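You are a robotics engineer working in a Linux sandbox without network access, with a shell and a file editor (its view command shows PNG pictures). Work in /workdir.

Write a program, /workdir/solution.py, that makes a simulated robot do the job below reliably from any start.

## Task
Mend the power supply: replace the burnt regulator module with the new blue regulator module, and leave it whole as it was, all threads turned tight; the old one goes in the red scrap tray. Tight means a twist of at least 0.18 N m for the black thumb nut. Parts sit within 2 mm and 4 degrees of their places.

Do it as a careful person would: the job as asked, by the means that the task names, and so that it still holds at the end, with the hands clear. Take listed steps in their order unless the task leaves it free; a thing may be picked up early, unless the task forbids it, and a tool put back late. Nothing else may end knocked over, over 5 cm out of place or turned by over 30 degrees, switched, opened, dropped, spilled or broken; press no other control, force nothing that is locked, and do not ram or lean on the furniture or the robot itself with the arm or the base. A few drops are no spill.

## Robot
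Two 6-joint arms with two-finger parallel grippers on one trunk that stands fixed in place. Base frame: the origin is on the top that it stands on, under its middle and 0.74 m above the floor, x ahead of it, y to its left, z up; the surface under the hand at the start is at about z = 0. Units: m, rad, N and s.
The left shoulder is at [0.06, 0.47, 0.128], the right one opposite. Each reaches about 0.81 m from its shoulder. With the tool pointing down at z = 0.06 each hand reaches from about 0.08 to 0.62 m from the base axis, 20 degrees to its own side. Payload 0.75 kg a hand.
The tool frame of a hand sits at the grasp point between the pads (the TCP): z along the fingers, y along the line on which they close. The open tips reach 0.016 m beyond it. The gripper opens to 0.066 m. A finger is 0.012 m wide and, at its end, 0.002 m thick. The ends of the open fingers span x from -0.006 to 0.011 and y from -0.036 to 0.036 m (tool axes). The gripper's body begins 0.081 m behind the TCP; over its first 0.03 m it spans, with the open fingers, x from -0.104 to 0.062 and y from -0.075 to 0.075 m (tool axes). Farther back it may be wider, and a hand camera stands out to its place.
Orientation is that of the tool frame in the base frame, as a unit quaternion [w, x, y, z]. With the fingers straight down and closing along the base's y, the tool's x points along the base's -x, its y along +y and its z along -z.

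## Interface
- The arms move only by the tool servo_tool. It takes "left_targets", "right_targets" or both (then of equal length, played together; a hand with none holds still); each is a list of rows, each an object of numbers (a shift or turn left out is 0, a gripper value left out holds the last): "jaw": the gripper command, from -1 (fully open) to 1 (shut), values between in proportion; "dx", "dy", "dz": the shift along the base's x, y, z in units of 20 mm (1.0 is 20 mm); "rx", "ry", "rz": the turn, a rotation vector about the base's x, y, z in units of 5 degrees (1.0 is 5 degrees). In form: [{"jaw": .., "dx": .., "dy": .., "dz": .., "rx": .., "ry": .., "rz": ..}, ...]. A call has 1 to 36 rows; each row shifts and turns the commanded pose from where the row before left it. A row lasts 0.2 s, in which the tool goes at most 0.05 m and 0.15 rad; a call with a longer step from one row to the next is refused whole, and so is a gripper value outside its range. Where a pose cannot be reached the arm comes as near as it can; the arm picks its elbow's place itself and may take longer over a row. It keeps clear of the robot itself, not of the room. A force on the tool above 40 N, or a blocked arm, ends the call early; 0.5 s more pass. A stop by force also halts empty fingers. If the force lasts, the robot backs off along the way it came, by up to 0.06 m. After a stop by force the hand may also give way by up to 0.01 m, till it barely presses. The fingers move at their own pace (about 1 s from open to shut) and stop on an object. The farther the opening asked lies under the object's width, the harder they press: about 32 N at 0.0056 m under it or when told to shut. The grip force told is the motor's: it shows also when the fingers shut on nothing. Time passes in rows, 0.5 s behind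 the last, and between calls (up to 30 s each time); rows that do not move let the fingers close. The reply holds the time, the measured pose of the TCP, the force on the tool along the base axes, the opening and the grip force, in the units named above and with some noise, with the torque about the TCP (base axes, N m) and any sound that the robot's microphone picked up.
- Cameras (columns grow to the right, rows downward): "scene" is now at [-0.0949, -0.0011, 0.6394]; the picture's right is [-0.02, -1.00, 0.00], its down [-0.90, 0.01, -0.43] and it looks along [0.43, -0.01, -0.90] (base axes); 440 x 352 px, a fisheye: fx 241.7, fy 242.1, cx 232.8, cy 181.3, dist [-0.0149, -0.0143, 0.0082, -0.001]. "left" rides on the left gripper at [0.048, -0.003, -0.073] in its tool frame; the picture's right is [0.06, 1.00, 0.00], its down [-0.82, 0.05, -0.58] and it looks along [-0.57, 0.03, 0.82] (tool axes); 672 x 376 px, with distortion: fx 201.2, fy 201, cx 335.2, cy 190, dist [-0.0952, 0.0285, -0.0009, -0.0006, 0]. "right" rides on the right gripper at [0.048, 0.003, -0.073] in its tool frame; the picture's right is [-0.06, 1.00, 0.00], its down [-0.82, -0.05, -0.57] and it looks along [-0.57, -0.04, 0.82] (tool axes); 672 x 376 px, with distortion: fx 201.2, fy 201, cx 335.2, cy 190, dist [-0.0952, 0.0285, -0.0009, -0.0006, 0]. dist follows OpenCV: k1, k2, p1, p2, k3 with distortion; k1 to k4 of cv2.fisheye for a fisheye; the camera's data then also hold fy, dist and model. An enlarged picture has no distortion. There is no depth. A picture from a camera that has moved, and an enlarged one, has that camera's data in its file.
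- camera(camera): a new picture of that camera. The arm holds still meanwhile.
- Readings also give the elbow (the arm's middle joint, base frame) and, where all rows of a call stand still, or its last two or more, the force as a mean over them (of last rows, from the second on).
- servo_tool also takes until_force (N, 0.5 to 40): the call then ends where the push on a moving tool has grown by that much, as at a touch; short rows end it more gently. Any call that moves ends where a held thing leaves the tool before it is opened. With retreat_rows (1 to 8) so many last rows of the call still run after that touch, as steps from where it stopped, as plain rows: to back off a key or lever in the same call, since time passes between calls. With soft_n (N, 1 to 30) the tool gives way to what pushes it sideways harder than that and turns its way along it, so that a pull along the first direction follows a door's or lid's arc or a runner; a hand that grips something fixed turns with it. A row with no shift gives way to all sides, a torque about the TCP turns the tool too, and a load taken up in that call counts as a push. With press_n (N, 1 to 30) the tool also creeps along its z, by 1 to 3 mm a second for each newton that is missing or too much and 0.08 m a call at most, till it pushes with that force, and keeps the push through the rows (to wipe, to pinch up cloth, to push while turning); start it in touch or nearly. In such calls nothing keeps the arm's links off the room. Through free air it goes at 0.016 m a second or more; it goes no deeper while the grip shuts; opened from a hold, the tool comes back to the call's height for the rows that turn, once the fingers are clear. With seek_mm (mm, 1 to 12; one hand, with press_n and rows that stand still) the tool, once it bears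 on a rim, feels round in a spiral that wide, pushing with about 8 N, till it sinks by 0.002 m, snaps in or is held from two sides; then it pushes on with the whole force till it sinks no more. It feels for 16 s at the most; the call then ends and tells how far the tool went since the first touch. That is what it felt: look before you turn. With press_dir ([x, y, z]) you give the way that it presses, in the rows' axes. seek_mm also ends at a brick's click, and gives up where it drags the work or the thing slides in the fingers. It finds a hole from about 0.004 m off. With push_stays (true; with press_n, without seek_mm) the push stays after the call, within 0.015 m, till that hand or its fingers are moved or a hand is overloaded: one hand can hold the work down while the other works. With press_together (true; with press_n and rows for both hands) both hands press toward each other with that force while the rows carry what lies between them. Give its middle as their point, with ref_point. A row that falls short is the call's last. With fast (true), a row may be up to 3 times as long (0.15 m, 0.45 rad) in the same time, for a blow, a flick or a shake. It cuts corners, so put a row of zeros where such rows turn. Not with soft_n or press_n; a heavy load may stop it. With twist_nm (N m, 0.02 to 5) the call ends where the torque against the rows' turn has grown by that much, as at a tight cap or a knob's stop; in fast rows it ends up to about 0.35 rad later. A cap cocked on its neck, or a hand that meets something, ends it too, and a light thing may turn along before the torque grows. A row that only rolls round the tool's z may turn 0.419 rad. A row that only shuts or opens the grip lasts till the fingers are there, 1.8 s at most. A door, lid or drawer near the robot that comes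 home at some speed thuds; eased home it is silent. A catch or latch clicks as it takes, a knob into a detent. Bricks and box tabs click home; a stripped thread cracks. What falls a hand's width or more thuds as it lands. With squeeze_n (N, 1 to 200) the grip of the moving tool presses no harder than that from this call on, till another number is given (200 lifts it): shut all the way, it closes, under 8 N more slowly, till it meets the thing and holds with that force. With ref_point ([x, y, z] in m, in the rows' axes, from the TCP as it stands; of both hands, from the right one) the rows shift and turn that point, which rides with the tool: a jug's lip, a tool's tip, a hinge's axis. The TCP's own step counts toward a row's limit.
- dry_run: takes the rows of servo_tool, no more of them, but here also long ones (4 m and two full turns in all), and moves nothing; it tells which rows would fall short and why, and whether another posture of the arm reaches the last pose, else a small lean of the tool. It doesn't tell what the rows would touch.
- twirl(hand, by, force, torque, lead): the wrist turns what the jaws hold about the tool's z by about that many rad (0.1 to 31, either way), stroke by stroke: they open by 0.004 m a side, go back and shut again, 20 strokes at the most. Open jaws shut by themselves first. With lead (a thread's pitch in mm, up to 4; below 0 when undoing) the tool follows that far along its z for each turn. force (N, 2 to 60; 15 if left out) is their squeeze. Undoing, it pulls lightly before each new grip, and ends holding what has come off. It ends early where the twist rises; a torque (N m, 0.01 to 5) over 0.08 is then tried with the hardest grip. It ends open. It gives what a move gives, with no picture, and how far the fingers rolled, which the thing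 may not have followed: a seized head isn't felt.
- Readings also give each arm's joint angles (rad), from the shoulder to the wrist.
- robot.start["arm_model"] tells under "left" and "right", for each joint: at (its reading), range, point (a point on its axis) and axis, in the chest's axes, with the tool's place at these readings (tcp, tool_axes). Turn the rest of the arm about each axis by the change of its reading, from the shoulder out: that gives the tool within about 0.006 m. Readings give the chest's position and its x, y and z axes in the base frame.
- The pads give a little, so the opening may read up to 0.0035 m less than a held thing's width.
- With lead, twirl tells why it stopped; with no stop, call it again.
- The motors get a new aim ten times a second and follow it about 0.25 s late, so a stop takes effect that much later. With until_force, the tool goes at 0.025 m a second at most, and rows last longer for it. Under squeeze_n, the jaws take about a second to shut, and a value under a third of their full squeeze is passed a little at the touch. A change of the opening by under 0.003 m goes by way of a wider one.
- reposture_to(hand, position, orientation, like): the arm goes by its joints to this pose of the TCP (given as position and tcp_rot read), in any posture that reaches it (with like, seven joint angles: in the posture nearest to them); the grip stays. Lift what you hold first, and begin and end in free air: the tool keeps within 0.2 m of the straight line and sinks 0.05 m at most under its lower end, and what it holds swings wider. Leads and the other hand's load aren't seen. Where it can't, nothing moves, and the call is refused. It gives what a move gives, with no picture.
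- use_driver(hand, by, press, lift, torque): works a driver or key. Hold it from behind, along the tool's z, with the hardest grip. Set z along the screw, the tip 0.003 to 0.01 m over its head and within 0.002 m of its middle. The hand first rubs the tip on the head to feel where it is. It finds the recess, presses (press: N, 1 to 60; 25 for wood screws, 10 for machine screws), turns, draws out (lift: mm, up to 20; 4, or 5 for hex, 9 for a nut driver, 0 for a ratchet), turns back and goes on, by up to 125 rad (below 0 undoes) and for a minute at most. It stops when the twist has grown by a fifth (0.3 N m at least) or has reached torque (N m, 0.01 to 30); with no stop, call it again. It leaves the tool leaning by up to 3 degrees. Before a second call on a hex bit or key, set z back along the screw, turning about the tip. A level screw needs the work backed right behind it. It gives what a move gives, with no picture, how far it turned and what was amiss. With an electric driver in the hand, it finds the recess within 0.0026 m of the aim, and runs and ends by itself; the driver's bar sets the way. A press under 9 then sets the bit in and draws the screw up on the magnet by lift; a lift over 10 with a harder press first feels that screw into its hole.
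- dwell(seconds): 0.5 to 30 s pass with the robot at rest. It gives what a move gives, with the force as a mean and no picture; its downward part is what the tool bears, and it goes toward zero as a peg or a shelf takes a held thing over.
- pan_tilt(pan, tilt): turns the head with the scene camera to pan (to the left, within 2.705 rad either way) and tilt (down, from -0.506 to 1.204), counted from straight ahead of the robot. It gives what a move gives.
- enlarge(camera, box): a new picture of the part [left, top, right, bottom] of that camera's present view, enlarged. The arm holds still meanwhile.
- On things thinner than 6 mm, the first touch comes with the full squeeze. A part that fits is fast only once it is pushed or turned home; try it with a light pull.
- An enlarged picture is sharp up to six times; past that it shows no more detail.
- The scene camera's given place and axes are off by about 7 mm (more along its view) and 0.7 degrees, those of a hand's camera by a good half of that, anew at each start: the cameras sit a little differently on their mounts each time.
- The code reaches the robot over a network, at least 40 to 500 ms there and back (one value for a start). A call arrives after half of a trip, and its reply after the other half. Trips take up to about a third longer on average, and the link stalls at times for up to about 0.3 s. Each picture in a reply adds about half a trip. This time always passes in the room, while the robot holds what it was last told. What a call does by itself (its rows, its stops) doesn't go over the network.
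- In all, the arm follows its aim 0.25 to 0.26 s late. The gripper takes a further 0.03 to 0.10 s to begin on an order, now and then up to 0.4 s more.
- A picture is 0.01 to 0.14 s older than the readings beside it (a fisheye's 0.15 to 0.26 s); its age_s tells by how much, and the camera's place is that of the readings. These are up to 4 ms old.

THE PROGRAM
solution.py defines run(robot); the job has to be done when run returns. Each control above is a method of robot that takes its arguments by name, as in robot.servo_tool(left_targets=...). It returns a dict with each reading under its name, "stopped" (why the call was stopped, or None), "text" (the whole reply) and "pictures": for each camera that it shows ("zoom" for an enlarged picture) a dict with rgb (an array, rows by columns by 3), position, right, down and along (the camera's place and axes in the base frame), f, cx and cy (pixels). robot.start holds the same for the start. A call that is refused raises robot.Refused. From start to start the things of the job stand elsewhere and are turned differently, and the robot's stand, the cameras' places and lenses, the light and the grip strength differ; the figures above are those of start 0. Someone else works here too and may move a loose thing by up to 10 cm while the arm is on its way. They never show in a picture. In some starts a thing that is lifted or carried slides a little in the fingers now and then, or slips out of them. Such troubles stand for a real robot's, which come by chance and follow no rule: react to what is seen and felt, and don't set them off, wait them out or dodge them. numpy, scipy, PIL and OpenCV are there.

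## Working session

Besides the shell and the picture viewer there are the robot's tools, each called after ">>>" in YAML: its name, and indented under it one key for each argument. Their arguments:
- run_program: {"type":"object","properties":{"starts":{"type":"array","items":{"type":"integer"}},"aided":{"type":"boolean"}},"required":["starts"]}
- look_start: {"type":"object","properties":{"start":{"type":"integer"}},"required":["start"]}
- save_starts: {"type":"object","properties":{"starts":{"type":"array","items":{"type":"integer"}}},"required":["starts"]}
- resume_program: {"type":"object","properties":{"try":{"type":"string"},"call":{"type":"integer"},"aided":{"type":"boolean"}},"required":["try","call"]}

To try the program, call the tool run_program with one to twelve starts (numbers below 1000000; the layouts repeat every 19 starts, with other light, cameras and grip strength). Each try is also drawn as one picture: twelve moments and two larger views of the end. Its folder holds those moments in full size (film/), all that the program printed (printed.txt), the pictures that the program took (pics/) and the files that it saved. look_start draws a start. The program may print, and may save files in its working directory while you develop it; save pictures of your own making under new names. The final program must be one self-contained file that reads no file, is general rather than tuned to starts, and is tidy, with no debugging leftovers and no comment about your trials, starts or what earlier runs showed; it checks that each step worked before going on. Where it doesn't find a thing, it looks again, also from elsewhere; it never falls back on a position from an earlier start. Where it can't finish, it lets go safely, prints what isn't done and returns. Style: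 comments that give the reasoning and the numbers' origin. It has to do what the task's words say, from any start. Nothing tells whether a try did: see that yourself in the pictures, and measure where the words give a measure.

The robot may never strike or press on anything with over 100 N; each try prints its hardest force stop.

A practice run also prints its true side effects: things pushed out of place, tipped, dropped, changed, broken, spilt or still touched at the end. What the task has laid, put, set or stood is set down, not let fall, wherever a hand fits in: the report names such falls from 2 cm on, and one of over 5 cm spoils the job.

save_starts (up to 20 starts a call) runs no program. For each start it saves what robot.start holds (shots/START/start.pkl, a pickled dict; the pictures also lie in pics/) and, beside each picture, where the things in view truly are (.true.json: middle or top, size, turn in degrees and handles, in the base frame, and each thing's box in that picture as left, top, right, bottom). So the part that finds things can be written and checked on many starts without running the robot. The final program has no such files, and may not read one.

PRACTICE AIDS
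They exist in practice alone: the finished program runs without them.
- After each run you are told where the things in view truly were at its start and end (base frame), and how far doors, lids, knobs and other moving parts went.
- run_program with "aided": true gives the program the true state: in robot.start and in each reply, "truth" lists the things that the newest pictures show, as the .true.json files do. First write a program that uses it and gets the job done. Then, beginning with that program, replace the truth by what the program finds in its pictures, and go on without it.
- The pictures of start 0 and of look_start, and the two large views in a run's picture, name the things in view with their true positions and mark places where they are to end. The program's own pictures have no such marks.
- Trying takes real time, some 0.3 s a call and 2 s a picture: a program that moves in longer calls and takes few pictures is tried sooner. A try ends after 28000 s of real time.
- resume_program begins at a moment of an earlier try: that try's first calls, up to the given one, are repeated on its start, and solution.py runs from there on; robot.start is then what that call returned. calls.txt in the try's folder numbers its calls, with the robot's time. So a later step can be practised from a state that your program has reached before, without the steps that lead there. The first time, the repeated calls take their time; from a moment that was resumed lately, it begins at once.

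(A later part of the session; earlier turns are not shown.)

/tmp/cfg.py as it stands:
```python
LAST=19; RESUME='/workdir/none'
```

```bash
cd /workdir && ./L 039_start2 | awk '/===== 2/{p=1} /===== 3/{p=0} p' | cut -c1-170; ./L 039_start2 | grep "nut -\?[0-9]\|trimmed\|=====" | cut -c1-100
```

```text
[76] ===== 2 turn the new module on its side 117.2 cpu 16.0692
[76] travel 1 11 9
[79] fit the new module 269 0.72 0.73 [ 0.35 -0.66 -0.04 -0.02 0. 0.17]
[79] fit the new module 269 0.72 0.73 [ 0.32 -0.67 -0.04 -0.02 0. 0.1 ]
[79] truth the new module [190.48 235.44 10.17] off [6.48 4.44 0.17] yaw 20.0
[79] move 36 0.046 [ 0.66 0.24 -0.71] [-0.23 -0.55 -0.8 ] [0.16 0.14 0.02]
[80] travel 3 29 10
[83] fit the new module 278 0.84 0.88 [-0.55 -0.22 -0.01 0.05 -0.05 -0.25]
[83] truth the new module [190.03 235.26 10.17] off [6.03 4.26 0.17] yaw 20.0
[91] at [ 2.48 0.44 -0.99 0.04 -0.18 -0.25]
[93] grasp the new module 0.045 32.5
[94] travel 4 25 13
[95] !! servo_tool [] stopped in row 26 (left hand): the held thing left the tool; the commanded pose is now the measured one
[95] TROUBLE the new module slipped out of the fingers 6 [' line 1633, in turn_new_module', 'on.py", line 1328, in set_down', 'tion.py", line 1052, in travel', 'solution.
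[96] travel 1 24 5
[133] survey 10
[133] candidate the new module 0.79 [ 2.3 103.14 10.2 ]
[133] travel 1 19 18
[136] fit the new module 393 0.79 0.84 [ 0.27 -2.12 -0.02 -0. 0.05 4.17]
[136] fit the new module 399 0.8 0.84 [-0.19 -0.22 -0.03 -0.01 0.05 0.19]
[136] truth the new module [ 1.4 102.22 10.15] off [8.4 2.22 0.15] yaw -44.0
[136] move 38 0.046 [ 0.44 -0.42 -0.79] [-0.65 -0.26 -0.72] [0.03 0.12 0.02]
[137] travel 2 15 1
[140] fit the new module 282 0.84 0.86 [-0.48 0.16 0.06 0.02 -0.08 -0.23]
[140] truth the new module [ 1. 102.32 10.24] off [8. 2.32 0.24] yaw -44.0
[146] at [-0.21 -0.47 0.13 -0.01 -0.15 -0.1 ]
[148] grasp the new module 0.0449 33.1
[149] travel 4 27 3
[152] fit the new module 202 0.75 0.8 [ 0.31 -1.54 0.47 -0.45 0.35 -0.18]
[152] in hand the new module [ 1.27 -0.39 -0.54 -0.02 0.31 0.55]
[152] truth the new module [ 19.48 138.8 43.37] off [7.48 1.8 0.37] yaw 24.0
[154] down [-0.6 0.03 0.19 -0.55 0.41 0.08] [1.2 2.4 9.2]
[154] truth the new module [ 20. 140. 18.19] off [8. 2. 0.19] yaw 25.0
[156] travel 3 15 6
[160] fit the new module 135 0.84 0.85 [-0.65 0.02 0.03 0.01 -0.05 0.57]
[160] truth the new module [ 19.15 139.89 18.21] off [7.15 1.89 0.21] yaw 22.0
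[0] ===== 0 get ready 0 cpu 0.357
[73] ===== 1 bring the supply within reach 112.6 cpu 15.6988
[76] ===== 2 turn the new module on its side 117.2 cpu 16.0692
[160] ===== 3 undo the first nut 256.5 cpu 29.3415
[175] grasp a thumb nut 0.0231 33.4
[180] fit a thumb nut 102 0.84 0.84 [-0.82 0.02 -1.23 0. -0. -0. ]
[180] nut -1.2345 [-1.23 -3.32 1.02 -0.21 0.44 0.01]
[181] trimmed [ 0.13 -1.52 0.72 0.35 0.22 -0.07]
[183] grasp a thumb nut 0.0229 22.2
[188] fit a thumb nut 96 0.76 0.85 [-0.34 0.16 0.94 -0.01 -0.01 0. ]
[188] nut -0.295 [ 0.83 0.03 0.06 0.47 0.3 -0. ]
[190] grasp a thumb nut 0.0238 22.7
[195] fit a thumb nut 97 0.77 0.85 [-0.62 0.27 0. 0.01 0. 0. ]
[195] nut -0.2947 [ 1.22 -0.47 -0.22 0.35 0.27 0.15]
[197] grasp a thumb nut 0.024 22.5
[202] fit a thumb nut 101 0.81 0.86 [ 0.69 -0.27 1.31 -0.01 0. -0. ]
[202] nut 1.0165 [ 0.08 -0.34 -1.26 0.46 0.47 -0.06]
[204] grasp a thumb nut 0.0238 22.2
[209] fit a thumb nut 110 0.88 0.86 [ 0.33 -0.15 1.59 -0. -0. -0. ]
[209] nut 2.6042 [-0.18 0.1 -2.94 0.47 0.48 -0.05]
[210] trimmed [ 0.29 -0.51 -2.22 0.5 0.28 0.04]
[212] grasp a thumb nut 0.0225 22.2
[217] fit a thumb nut 96 0.81 0.87 [-0.28 0.17 0.49 -0. 0. -0. ]
[217] nut 3.0969 [ 0.48 -1.85 -1.48 0.49 0.18 0.22]
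[219] grasp a thumb nut 0.0233 23.0
[224] fit a thumb nut 96 0.79 0.88 [-0.04 -0.05 0.78 -0.01 0.01 0. ]
[224] nut 3.8719 [ 0.67 -2. -2.22 0.37 0.17 0.33]
[225] trimmed [ 0.84 -0. -2.11 0.84 0.52 -0.12]
[227] grasp a thumb nut 0.024 22.8
[232] fit a thumb nut 100 0.8 0.87 [ 0.18 -0.27 0.63 -0.02 0. -0. ]
[232] nut 4.5011 [ 0.61 -0.39 -1.36 0.66 0.59 0.3 ]
[234] grasp a thumb nut 0.0245 22.5
[239] fit a thumb nut 107 0.86 0.88 [ 0.2 -0.15 0.38 -0. 0.01 -0. ]
[239] nut 4.8784 [ 0.07 -0.09 -1.58 0.74 0.61 0.36]
[241] grasp a thumb nut 0.0231 22.8
[247] fit a thumb nut 67 0.76 0.84 [ 0.64 -0.14 0.18 -0.44 -0.44 0.2 ]
[251] fit a thumb nut 81 0.91 0.9 [ 0.14 -0.13 -0.33 -0.04 -0.47 -0.61]
[259] fit a thumb nut 80 0.73 0.92 [-0.36 -0.37 0.01 -0. 0. 1.39]
[259] fit a thumb nut 83 0.76 0.92 [-0.37 0.25 -0. 0.01 0. 0.15]
[259] ===== 4 undo the second nut 409.2 cpu 31.4145
[271] grasp a thumb nut 0.0239 32.8
[276] fit a thumb nut 106 0.87 0.85 [-0.39 0.09 -0.27 0.01 -0. -0. ]
[276] nut -0.2679 [-1.34 -2.72 -1.45 -0.47 -0.05 0.01]
[277] trimmed [-0.11 -0.79 -0.65 -0.06 0.03 -0.08]
[279] grasp a thumb nut 0.023 23.0
[284] fit a thumb nut 100 0.85 0.87 [-0.44 0.07 1.22 -0.02 -0. 0. ]
[284] nut 0.9537 [ 1.61 -2.62 0.7 -0.43 -0.26 0.32]
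[285] trimmed [ 0.84 -0.26 -1.76 0.05 0.01 -0.04]
[287] grasp a thumb nut 0.0231 22.3
[292] fit a thumb nut 103 0.82 0.88 [-0.13 0.35 0.96 0.01 -0.01 -0. ]
[292] nut 1.9162 [-0.74 0.55 -2.3 0.17 0.22 0.25]
[294] grasp a thumb nut 0.0238 22.4
[299] fit a thumb nut 113 0.9 0.88 [-0.65 0.41 0.43 -0.01 0. -0. ]
[299] nut 2.3515 [ 0.43 -0.25 -1.87 0.06 0.1 0.07]
[301] grasp a thumb nut 0.0242 22.9
[306] fit a thumb nut 111 0.89 0.88 [-0.17 -0.07 0.81 -0. 0. 0. ]
[306] nut 3.1633 [ 0.92 -0.15 -2.62 0.04 0.03 0.28]
[307] trimmed [ 1.54 -0.32 -0.98 0.23 0.19 0.16]
[309] grasp a thumb nut 0.0235 23.1
[314] fit a thumb nut 98 0.82 0.89 [-0.03 0.04 0.94 0. -0.01 0. ]
[314] nut 4.1038 [ 0.49 -2.15 -0.75 0.2 0.12 -0.01]
[316] grasp a thumb nut 0.0223 22.1
[321] fit a thumb nut 93 0.78 0.89 [-0.13 0.02 0.71 0.01 -0.01 0. ]
[321] nut 4.8158 [ 1.15 -2.21 -0.7 0.11 0.12 -0.07]
[322] trimmed [ 1.23 -1. -1.93 0.34 0.16 -0.07]
[324] grasp a thumb nut 0.0235 22.8
[329] fit a thumb nut 112 0.9 0.89 [ 0.15 0.39 0.92 -0.01 0. -0. ]
[329] nut 5.7369 [ 0.9 -0.54 -1.31 0.42 0.39 0.11]
[331] grasp a thumb nut 0.0236 21.4
[336] fit a thumb nut 112 0.92 0.89 [-0.05 -0.07 0.1 -0.01 -0.02 -0. ]
[336] nut 5.8319 [ 0.26 -0.74 -1.42 0.46 0.48 0.4 ]
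[338] grasp a thumb nut 0.0242 22.4
[344] fit a thumb nut 75 0.82 0.84 [-0.03 -0.49 -0.45 -0.63 0.17 0.23]
[347] fit a thumb nut 87 0.95 0.93 [-0.1 -0.01 -0.12 -0.42 0.71 0.14]
[358] fit a thumb nut 87 0.81 0.92 [ 0.55 -0.76 -0. 0.01 -0.01 1.16]
[358] ===== 5 lift the cover off 561.6 cpu 33.4354
```

```bash
cd /workdir && ls && wc -l src/*.py && cat mk.sh build.sh L F R.py
```

```text
F
L
R.py
build.sh
data
dev.py
layouts.py
mk.sh
mont.py
pics
plot.py
runs
shots
solution.py
src
start0
t1.py
t10.py
t11.py
t12.py
t13.py
t14.py
t15.py
t16.py
t17.py
t18.py
t19.py
t2.py
t20.py
t21.py
t22.py
t23.py
t24.py
t25.py
t26.py
t27.py
t28.py
t29.py
t3.py
t4.py
t5.py
t6.py
t7.py
t8.py
t9.py
v
   126 src/a_geometry.py
   272 src/b_vision.py
   153 src/c_parts.py
   280 src/d_arm.py
    19 src/e1.py
    23 src/e2.py
    11 src/e3.py
   105 src/e_bench.py
   439 src/f_hand.py
   622 src/g_job.py
    81 src/x_base.py
    52 src/x_cal.py
    29 src/x_dbg.py
    23 src/x_e10.py
    18 src/x_e11.py
     9 src/x_e12.py
    17 src/x_e13.py
    20 src/x_e20.py
    14 src/x_e21.py
    11 src/x_e22.py
    35 src/x_e23.py
    39 src/x_e4.py
    18 src/x_e5.py
    29 src/x_e6.py
    23 src/x_e7.py
    36 src/x_e8.py
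    53 src/x_e9.py
    75 src/x_fit.py
    55 src/x_run.py
    14 src/x_view.py
  2701 total
#!/bin/bash
# mk.sh LAST [resume state file] [extra files]: debug build
cd /workdir; L=$1; R=$2; shift; shift
echo "LAST=$L; RESUME='/workdir/$R'" > /tmp/cfg.py
./build.sh src/x_dbg.py src/x_run.py /tmp/cfg.py "$@"
#!/bin/bash
cd /workdir; cat src/[a-w]_*.py "$@" > solution.py; python3 -c "import ast;ast.parse(open('solution.py').read())"
#!/bin/bash
# L run [from-call]: show a run's log
cat /workdir/runs/$1*/log.txt | awk -v n=${2:-0} '{ if (match($0,/^\[[0-9]+\]/)) c=substr($0,2,RLENGTH-2)+0; if (c>=n) print }' | sed 's/array(//g; s/  */ /g' | cut -c1-190
#!/bin/bash
# F run name...: montage of overlays
cd /workdir; R=$1; shift
python3 - "$R" "$@" <<'P'
import sys,glob,cv2,numpy as np
from PIL import Image
d=glob.glob('runs/'+sys.argv[1]+'*')[0]; ims=[]
for a in sys.argv[2:]:
    n,_,k=a.partition('_'); im=np.array(Image.open(d+'/f%04d_%s.jpg'%(int(n),k or 0))); im=(255*(im/255.)**.7).astype(np.uint8); cv2.putText(im,a,(5,20),0,.6,(255,255,0),1); ims.append(im)
cols=min(2 if len(ims)<5 else 3,len(ims)); h,w=378,672; W=np.zeros((h*((len(ims)+cols-1)//cols),w*cols,3),np.uint8)
for j,i in enumerate(ims): i=i[:h,:w]; W[j//cols*h:j//cols*h+i.shape[0],j%cols*w:j%cols*w+i.shape[1]]=i
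Image.fromarray(W).save('v/m.png')
P
class Ed:
    def __init__(s,f): s.p='/workdir/src/'+f+'.py'; s.s=open(s.p).read()
    def __call__(s,a,b):
        assert a and s.s.count(a)==1,(s.s.count(a),a)
        s.s=s.s.replace(a,b); open(s.p,'w').write(s.s)
    def span(s,a,b,new):
        "replace from a up to (not including) b"
        assert s.s.count(a)==1,(s.s.count(a),a); i=s.s.index(a); j=s.s.index(b,i+1) if b else len(s.s)
        s.s=s.s[:i]+new+s.s[j:]; open(s.p,'w').write(s.s)
```

```bash
cd /workdir && cat src/a_geometry.py src/b_vision.py
```

```text
import itertools

import cv2
import numpy as np
from scipy.optimize import least_squares
from scipy.spatial.transform import Rotation

MM = 1e-3
DEG = np.pi / 180


class Trouble(Exception):
    """A step that could not be done or confirmed."""


# ---------------------------------------------------------------- geometry

def turn(vector):
    return cv2.Rodrigues(np.asarray(vector, float))[0]


def turn_vector(frame):
    return Rotation.from_matrix(frame[:3, :3]).as_rotvec()


def frame(position=(0, 0, 0), axes=np.eye(3)):
    result = np.eye(4)
    result[:3, :3], result[:3, 3] = axes, position
    return result


def shift(x=0.0, y=0.0, z=0.0):
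    return frame((x, y, z))


def spin(x=0.0, y=0.0, z=0.0):
    return frame(axes=turn((x, y, z)))


def nudge(six):
    return frame(six[:3], turn(six[3:]))


def inverse(pose):
    return frame(-pose[:3, :3].T @ pose[:3, 3], pose[:3, :3].T)


def place(pose, points):
    return np.asarray(points, float) @ pose[:3, :3].T + pose[:3, 3]


def gap(start, end):
    """Shift and turn from one pose to another, in the base's axes."""
    return np.r_[end[:3, 3] - start[:3, 3], turn_vector(end[:3, :3] @ start[:3, :3].T)]


def between(start, end, part):
    step = gap(start, end) * part
    return frame(start[:3, 3] + step[:3], turn(step[3:]) @ start[:3, :3])


def heading(pose):
    return np.arctan2(pose[1, 0], pose[0, 0])


def standing(x, y, yaw, z=0.0):
    return shift(x, y, z) @ spin(z=yaw)


def square(columns):
    """The rotation nearest to three axes that were rounded."""
    u, _, v = np.linalg.svd(np.array(columns, float).T)
    return u @ v


def unit(vector):
    return vector / (np.linalg.norm(vector, axis=-1, keepdims=True) + 1e-12)


def norm(vector):
    return np.linalg.norm(vector, axis=-1)


DOWN = spin(y=np.pi)  # fingers straight down, closing along y


class Chain:
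    """The six moving joints of an arm, from robot.start["arm_model"]."""

    MOVING = [0, 1, 3, 4, 5, 6]

    def __init__(self, model, chest):
        self.at = np.array(model["at"])[self.MOVING]
        self.low, self.high = np.array(model["range"])[self.MOVING].T
        self.points = place(chest, np.array(model["point"])[self.MOVING])
        self.axes = unit(np.array(model["axis"])[self.MOVING] @ chest[:3, :3].T)
        self.tool = chest @ frame(model["tcp"], square(model["tool_axes"]))

    def links(self, joints):
        """The tool's pose and every joint's point and axis."""
        axes, offset, points, ways = np.eye(3), np.zeros(3), [], []
        for point, axis, angle in zip(self.points, self.axes, joints - self.at):
            points.append(axes @ point + offset)
            ways.append(axes @ axis)
            axes = axes @ turn(axis * angle)
            offset = points[-1] - axes @ point
        return frame(offset, axes) @ self.tool, np.array(points), np.array(ways)

    def pose(self, joints):
        return self.links(joints)[0]

    def jacobian(self, joints):
        pose, points, ways = self.links(joints)
        return pose, np.vstack([np.cross(ways, pose[:3, 3] - points).T, ways.T])

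    def solve(self, goal, joints):
        """Joint angles for a pose, by Newton steps from a posture; None if there are none."""
        for _ in range(30):
            pose, jacobian = self.jacobian(joints)
            error = gap(pose, goal)
            if np.abs(error).max() < 1e-6:
                return joints
            step = np.linalg.solve(jacobian.T @ jacobian + 1e-7 * np.eye(6), jacobian.T @ error)
            joints = joints + step * min(1.0, 0.5 / np.abs(step).max())
        return None


# ---------------------------------------------------------------- pictures

def camera_pose(picture):
    return frame(picture["position"], square([picture[k] for k in ("right", "down", "along")]))


def tone(rgb):
    """Log colours: a step in them does not depend on how bright the light is."""
    return np.log(np.asarray(rgb, np.float32) + 12)


def tint(rgb):
    """Log colours as brightness, blueness and greenness."""
    return tone(rgb) @ np.array([[1 / 3, -1, -0.5], [1 / 3, 0, 1], [1 / 3, 1, -0.5]], np.float32)


class View:
    """An enlarged (so undistorted) picture and the pose of its camera."""

    def __init__(self, picture, pose, tool=None, joints=None, opening=None):
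        self.rgb, self.f = picture["rgb"], picture["f"]
        self.centre = np.array([picture["cx"], picture["cy"]])
        self.pose, self.tool, self.joints, self.opening = pose, tool, joints, opening
        self.eye = pose[:3, 3]

    def project(self, points):
        local = (np.asarray(points) - self.eye) @ self.pose[:3, :3]
        return self.f * local[..., :2] / np.maximum(local[..., 2:], 1e-3) + self.centre

    def shows(self, pixels):
        return ((pixels > 3) & (pixels < np.array(self.rgb.shape[1::-1]) - 4)).all(-1)

    def rays(self, pixels):
        return unit(np.insert((pixels - self.centre) / self.f, 2, 1, -1) @ self.pose[:3, :3].T)

    def beside_mat(self):
        """The picture's tints less the mat's, whatever the light and the camera; NaN on the fingers."""
        image, hidden = tint(cv2.GaussianBlur(self.rgb, (0, 0), 0.7)), finger_mask(self)
        bluish = (image[..., 1] > 0.13) & (image[..., 1] < 0.5) & (image[..., 0] > 3.8) & ~hidden
        image -= np.median(image[bluish], 0) if bluish.mean() > 0.02 else tint(TABLE)
        image[hidden] = np.nan
        return image

    def flatten(self, plane, half, cell, image=None):
        """The picture as it lies on the x-y plane of a frame: columns along x, rows along y."""
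        x, y = np.meshgrid(*(np.arange(-round(h / cell), round(h / cell) + 1) * cell for h in half))
        pixels = self.project(place(plane, np.dstack([x, y, 0 * x]))).astype(np.float32)
        image = self.rgb if image is None else image
        blur = 0.4 * cell * self.f / norm(plane[:3, 3] - self.eye)
        if blur > 0.5:
            image = cv2.GaussianBlur(image, (0, 0), blur)
        return cv2.remap(image, pixels[..., 0], pixels[..., 1], cv2.INTER_LINEAR)


# A model of a thing's edges is an array with a row for each sample: its point, the edge's
# direction, the direction to the inner side, and the step in log colour towards that side
# (zeros: any step).
DARKER, LIGHTER, ANY = (-1, -1, -1), (1, 1, 1), (0, 0, 0)


def edge(start, end, inward, step=ANY, spacing=2 * MM):
    start, end = np.array(start, float), np.array(end, float)
    length = norm(end - start)
    count = max(1, round(length / spacing))
    trim = min(0.6 * MM / length, 0.2)  # corners are blurred
    parts = trim + (1 - 2 * trim) * (np.arange(count) + 0.5) / count
    rest = np.tile([*unit(end - start), *inward, *step], (count, 1))
    return np.c_[start + parts[:, None] * (end - start), rest]


def outline(corners, step=ANY, spacing=2 * MM):
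    corners = np.array(corners, float)
    middle = corners.mean(0)
    return np.vstack([edge(a, b, unit(middle - (a + b) / 2), step, spacing)
                      for a, b in zip(corners, np.roll(corners, -1, 0))])


def rectangle(x0, x1, y0, y1, z):
    return np.array([[x0, y0, z], [x1, y0, z], [x1, y1, z], [x0, y1, z]])


def ring(centre, radius, step=ANY, count=24):
    angles = np.arange(count) * 2 * np.pi / count
    out = np.c_[np.cos(angles), np.sin(angles), 0 * angles]
    return np.c_[centre + radius * out, np.cross([0, 0, 1], out), -out, np.tile(step, (count, 1))]


def moved(pose, edges):
    axes = pose[:3, :3].T
    return np.c_[place(pose, edges[:, :3]), edges[:, 3:6] @ axes, edges[:, 6:9] @ axes, edges[:, 9:]]


TABLE = (92, 112, 128)  # the mat's colour; the other colours are given as they look beside it


def prism(polygon, low, high, colour, axis=2):
    """A convex part: a polygon drawn out along an axis (all in mm)."""
    return [np.insert(np.array(polygon, float), axis, level, 1) * MM for level in (low, high)] + [colour]


def box(x0, x1, y0, y1, z0, z1, colour):
    return prism([(x0, y0), (x1, y0), (x1, y1), (x0, y1)], z0, z1, colour)


def rod(a, b, radius, low, high, colour, sides=16, axis=2):
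    angles = np.arange(sides) * 2 * np.pi / sides
    return prism(np.c_[a + radius * np.sin(angles), b + radius * np.cos(angles)], low, high, colour, axis)


class Solid:
    """A thing's shape and colours, as convex parts that rays can be cast at."""

    def __init__(self, *parts, spacing=2.3 * MM):
        planes, colours, samples, self.firsts = [], [], [], []
        for bottom, top, colour in parts:
            middle = (bottom.mean(0) + top.mean(0)) / 2
            sides = list(zip(bottom, np.roll(bottom, -1, 0), top, np.roll(top, -1, 0)))
            self.firsts.append(len(planes))
            for a, b, c, *_ in [bottom, top] + sides:
                normal = unit(np.cross(b - a, c - a) * 1e6)
                normal *= np.sign(normal @ (a - middle))
                planes.append([*normal, normal @ a])
                colours.append(colour)
            for a, b, c, d in sides:
                samples += [edge(*ends, (0, 0, 0), spacing=spacing)[:, :6] for ends in ((a, b), (c, d), (a, c))
                            if norm(ends[0] - ends[1]) > 0.5 * MM]
        self.parts, self.planes, self.colours = parts, np.array(planes, np.float32), np.array(colours, float)
        self.owners = np.searchsorted(self.firsts, np.arange(len(planes)), "right") - 1
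        self.samples = np.vstack(samples)
        self.corners = np.vstack([np.vstack(part[:2]) for part in parts])
        self.middle = (self.corners.min(0) + self.corners.max(0)) / 2

    def cast(self, pose, eye, rays):
        """How far each ray (base frame) goes till it hits, and the colour there, lit from above."""
        normals = self.planes[:, :3]
        slope = (rays @ pose[:3, :3]).astype(np.float32) @ normals.T + np.float32(1e-12)
        reach = (self.planes[:, 3] - normals @ place(inverse(pose), eye).astype(np.float32)) / slope
        entering = np.where(slope < 0, reach, -np.inf)
        near = np.maximum.reduceat(entering, self.firsts, 1)
        far = np.minimum.reduceat(np.where(slope > 0, reach, np.inf), self.firsts, 1)
        depths = np.where((near < far) & (near > 0), near, np.inf)
        depth = depths.min(1)
        face = ((entering == depth[:, None]) & (self.owners == depths.argmin(1)[:, None])).argmax(1)
        light = 0.55 + 0.45 * np.maximum(normals[face] @ pose[2, :3], -0.5)
        return depth, np.where(np.isfinite(depth)[:, None], self.colours[face] * light[:, None], TABLE)

    def edges(self, view, pose, others=()):
        """The edges that show as a step of colour; others are (solid, pose) pairs near by."""
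        points, along = place(pose, self.samples[:, :3]), self.samples[:, 3:] @ pose[:3, :3].T
        keep = np.flatnonzero(view.shows(view.project(points)) & ~behind_fingers(view, points))
        sight = points[keep] - view.eye
        distance, across = norm(sight), unit(np.cross(sight, along[keep]))
        step = across * np.maximum(0.2 * MM, 1.5 * distance / view.f)[:, None]
        rays = unit(np.r_[sight + step, sight - step])
        depth, colour = draw_on(view.eye, rays, [(self, pose), *others])
        change = np.subtract(*np.split(tone(colour), 2))
        shown = np.abs(np.minimum(*np.split(depth, 2)) - distance) < MM + 4 * norm(step)
        shown &= (norm(change) > 0.3) & (norm(np.cross(unit(sight), along[keep])) > 0.3)
        return np.c_[self.samples[keep], across @ pose[:3, :3], change][shown]


def draw_on(eye, rays, solids):
    """The depth and colour that rays meet among some (solid, pose) pairs."""
    depths, colours = map(np.array, zip(*(solid.cast(pose, eye, rays) for solid, pose in solids)))
    return depths.min(0), colours[depths.argmin(0), np.arange(len(rays))]


def find_steps(view, image, edges, reach):
    """Colour steps across each sample (given in the base frame), within reach pixels of it."""
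    pixels = view.project(edges[:, :3])
    along = unit(view.project(edges[:, :3] + 1e-4 * edges[:, 3:6]) - pixels)
    across = np.c_[-along[:, 1], along[:, 0]]
    inward = view.project(edges[:, :3] + 1e-4 * edges[:, 6:9]) - pixels
    across *= np.where((inward * across).sum(1) < 0, -1, 1)[:, None]
    stride = max(1.0, reach / 10)
    count = int(np.ceil(reach / stride)) + 2
    offsets = np.arange(-count, count + 1) * stride
    profile = 0
    for side in (-1.5, 0, 1.5):
        grid = pixels[:, None] + offsets[:, None] * across[:, None] + side * stride * along[:, None]
        grid = grid.astype(np.float32)
        profile += cv2.remap(image, grid[..., 0], grid[..., 1], cv2.INTER_LINEAR,
                             borderMode=cv2.BORDER_REPLICATE) / 3
    slope = profile[:, 2:] - profile[:, :-2]
    wanted = edges[:, 9:]
    score = np.where(wanted.any(1)[:, None], np.einsum("nkc,nc->nk", slope, unit(wanted)), norm(slope))
    before, at, after = score[:, :-2], score[:, 1:-1], score[:, 2:]
    peak = (at >= before) & (at > after) & (at > 0.04) & view.shows(pixels)[:, None]
    where = offsets[2:-2] + stride * 0.5 * (before - after) / np.minimum(before - 2 * at + after, -1e-6)
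    return pixels, across, np.where(peak, where, 0), np.where(peak, np.minimum(at / 0.25, 1), 0)


class Fit:
    """A thing's pose, found by drawing its model's edges onto the colour steps in pictures.

    model(view, pose) gives the edges that should show. The search narrows through the given
    reaches (m); leeway (m and rad, along the given axes) ties the pose softly to the guess.
    """

    def __init__(self, views, guess, model, reaches, leeway=(0.02,) * 3 + (0.2,) * 3, axes=np.eye(3)):
        turned = np.kron(np.eye(2), axes.T @ guess[:3, :3])
        pose, tie = guess, turned.T @ np.diag(1 / np.square(leeway)) @ turned
        for reach in reaches:
            found = []
            for view in views:
                edges = model(view, pose)
                if len(edges):
                    span = max(2.5, reach * view.f / norm(place(pose, edges[:, :3].mean(0)) - view.eye))
                    image = cv2.GaussianBlur(tone(view.rgb), (0, 0), max(0.7, span / 10))
                    found.append((view, edges, span, *find_steps(view, image, moved(pose, edges), span)))
            for narrowing in (1.5, 2.5, 4, 5):
                self.stiffness, pull = np.zeros((6, 6)), np.zeros(6)
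                self.matched = self.expected = 0
                for view, edges, span, pixels, across, where, strength in found:
                    width = max(0.6, span / narrowing)
                    local = (place(pose, edges[:, :3]) - view.eye) @ view.pose[:3, :3]
                    now = view.f * local[:, :2] / local[:, 2:] + view.centre
                    misses = where - ((now - pixels) * across).sum(1)[:, None]
                    weights = strength / (1 + (misses / width) ** 2) ** 2
                    best = np.arange(len(edges)), weights.argmax(1)
                    miss, weight = misses[best], weights[best]
                    slope = view.f / local[:, 2:] * np.c_[across, -(across * local[:, :2]).sum(1) / local[:, 2]]
                    slope = slope @ view.pose[:3, :3].T @ pose[:3, :3]
                    slope = np.c_[slope, np.cross(edges[:, :3], slope)] / width
                    self.stiffness += slope.T @ (slope * weight[:, None])
                    pull += slope.T @ (weight * miss) / width
                    self.matched += int(((np.abs(miss) < 0.7 * span) & (strength[best] > 0.2)).sum())
                    self.expected += int(view.shows(pixels).sum())
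                # Neighbouring samples err alike, so together they count as ten at the most.
                back, hold = inverse(pose) @ guess, tie * max(1, self.matched / 10)
                pull += hold @ np.r_[back[:3, 3], turn_vector(back)]
                pose = pose @ nudge(np.linalg.solve(self.stiffness + hold, pull))
        self.pose, self.views = pose, views
        self.share = self.matched / max(self.expected, 1)


def finger_edges(opening):
    """The outline of both fingertips in the tool frame, as measured in the hand's pictures."""
    edges = []
    for side in (-1, 1):
        near, far, far_back, outer, outer_back = (
            (x * MM, side * (opening / 2 + y * MM), z * MM) for x, y, z in
            ((8.4, 0, 16.4), (-1.4, -0.13, 16.1), (-8.9, 1.96, -5), (8.3, 1.5, 16.85), (12.7, 11.15, -5)))
        edges += [edge(near, far, (0, side, 0), DARKER, 0.8 * MM),
                  edge(far, far_back, (0, side, 0), DARKER, 1.5 * MM),
                  edge(near, outer, (0, 0, -1), DARKER, 0.5 * MM),
                  edge(outer, outer_back, (0, 0, -1), DARKER, 1.5 * MM)]
    return np.vstack(edges)


def finger_corners(opening, side):
    """Corners of a hull round one finger (mm), from its tip back to the gripper's body."""
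    corners = [(x, y, 17) for x in (-2, 9) for y in (-0.3, 2)]
    corners += [(x, y, z) for z, xs, ys in ((-5, (-9.5, 13.5), (1, 12)), (-45, (-22, 22), (4, 32)))
                for x in xs for y in ys]
    return (np.array(corners) * MM + (0, opening / 2, 0)) * (1, side, 1)


def finger_mask(view):
    """The pixels that a finger hides, or nearly hides, from a hand's camera."""
    mask = np.zeros(view.rgb.shape[:2], np.uint8)
    for side in (-1, 1) if view.tool is not None else ():
        corners = view.project(place(view.tool, finger_corners(view.opening, side)))
        cv2.fillConvexPoly(mask, cv2.convexHull(np.clip(corners, -9000, 9000).astype(np.int32)), 1)
    return cv2.dilate(mask, np.ones((9, 9), np.uint8)) > 0


def behind_fingers(view, points):
    mask = finger_mask(view)
    column, row = np.clip(view.project(points), 0, np.array(mask.shape[::-1]) - 1).astype(int).T
    return mask[row, column]
```

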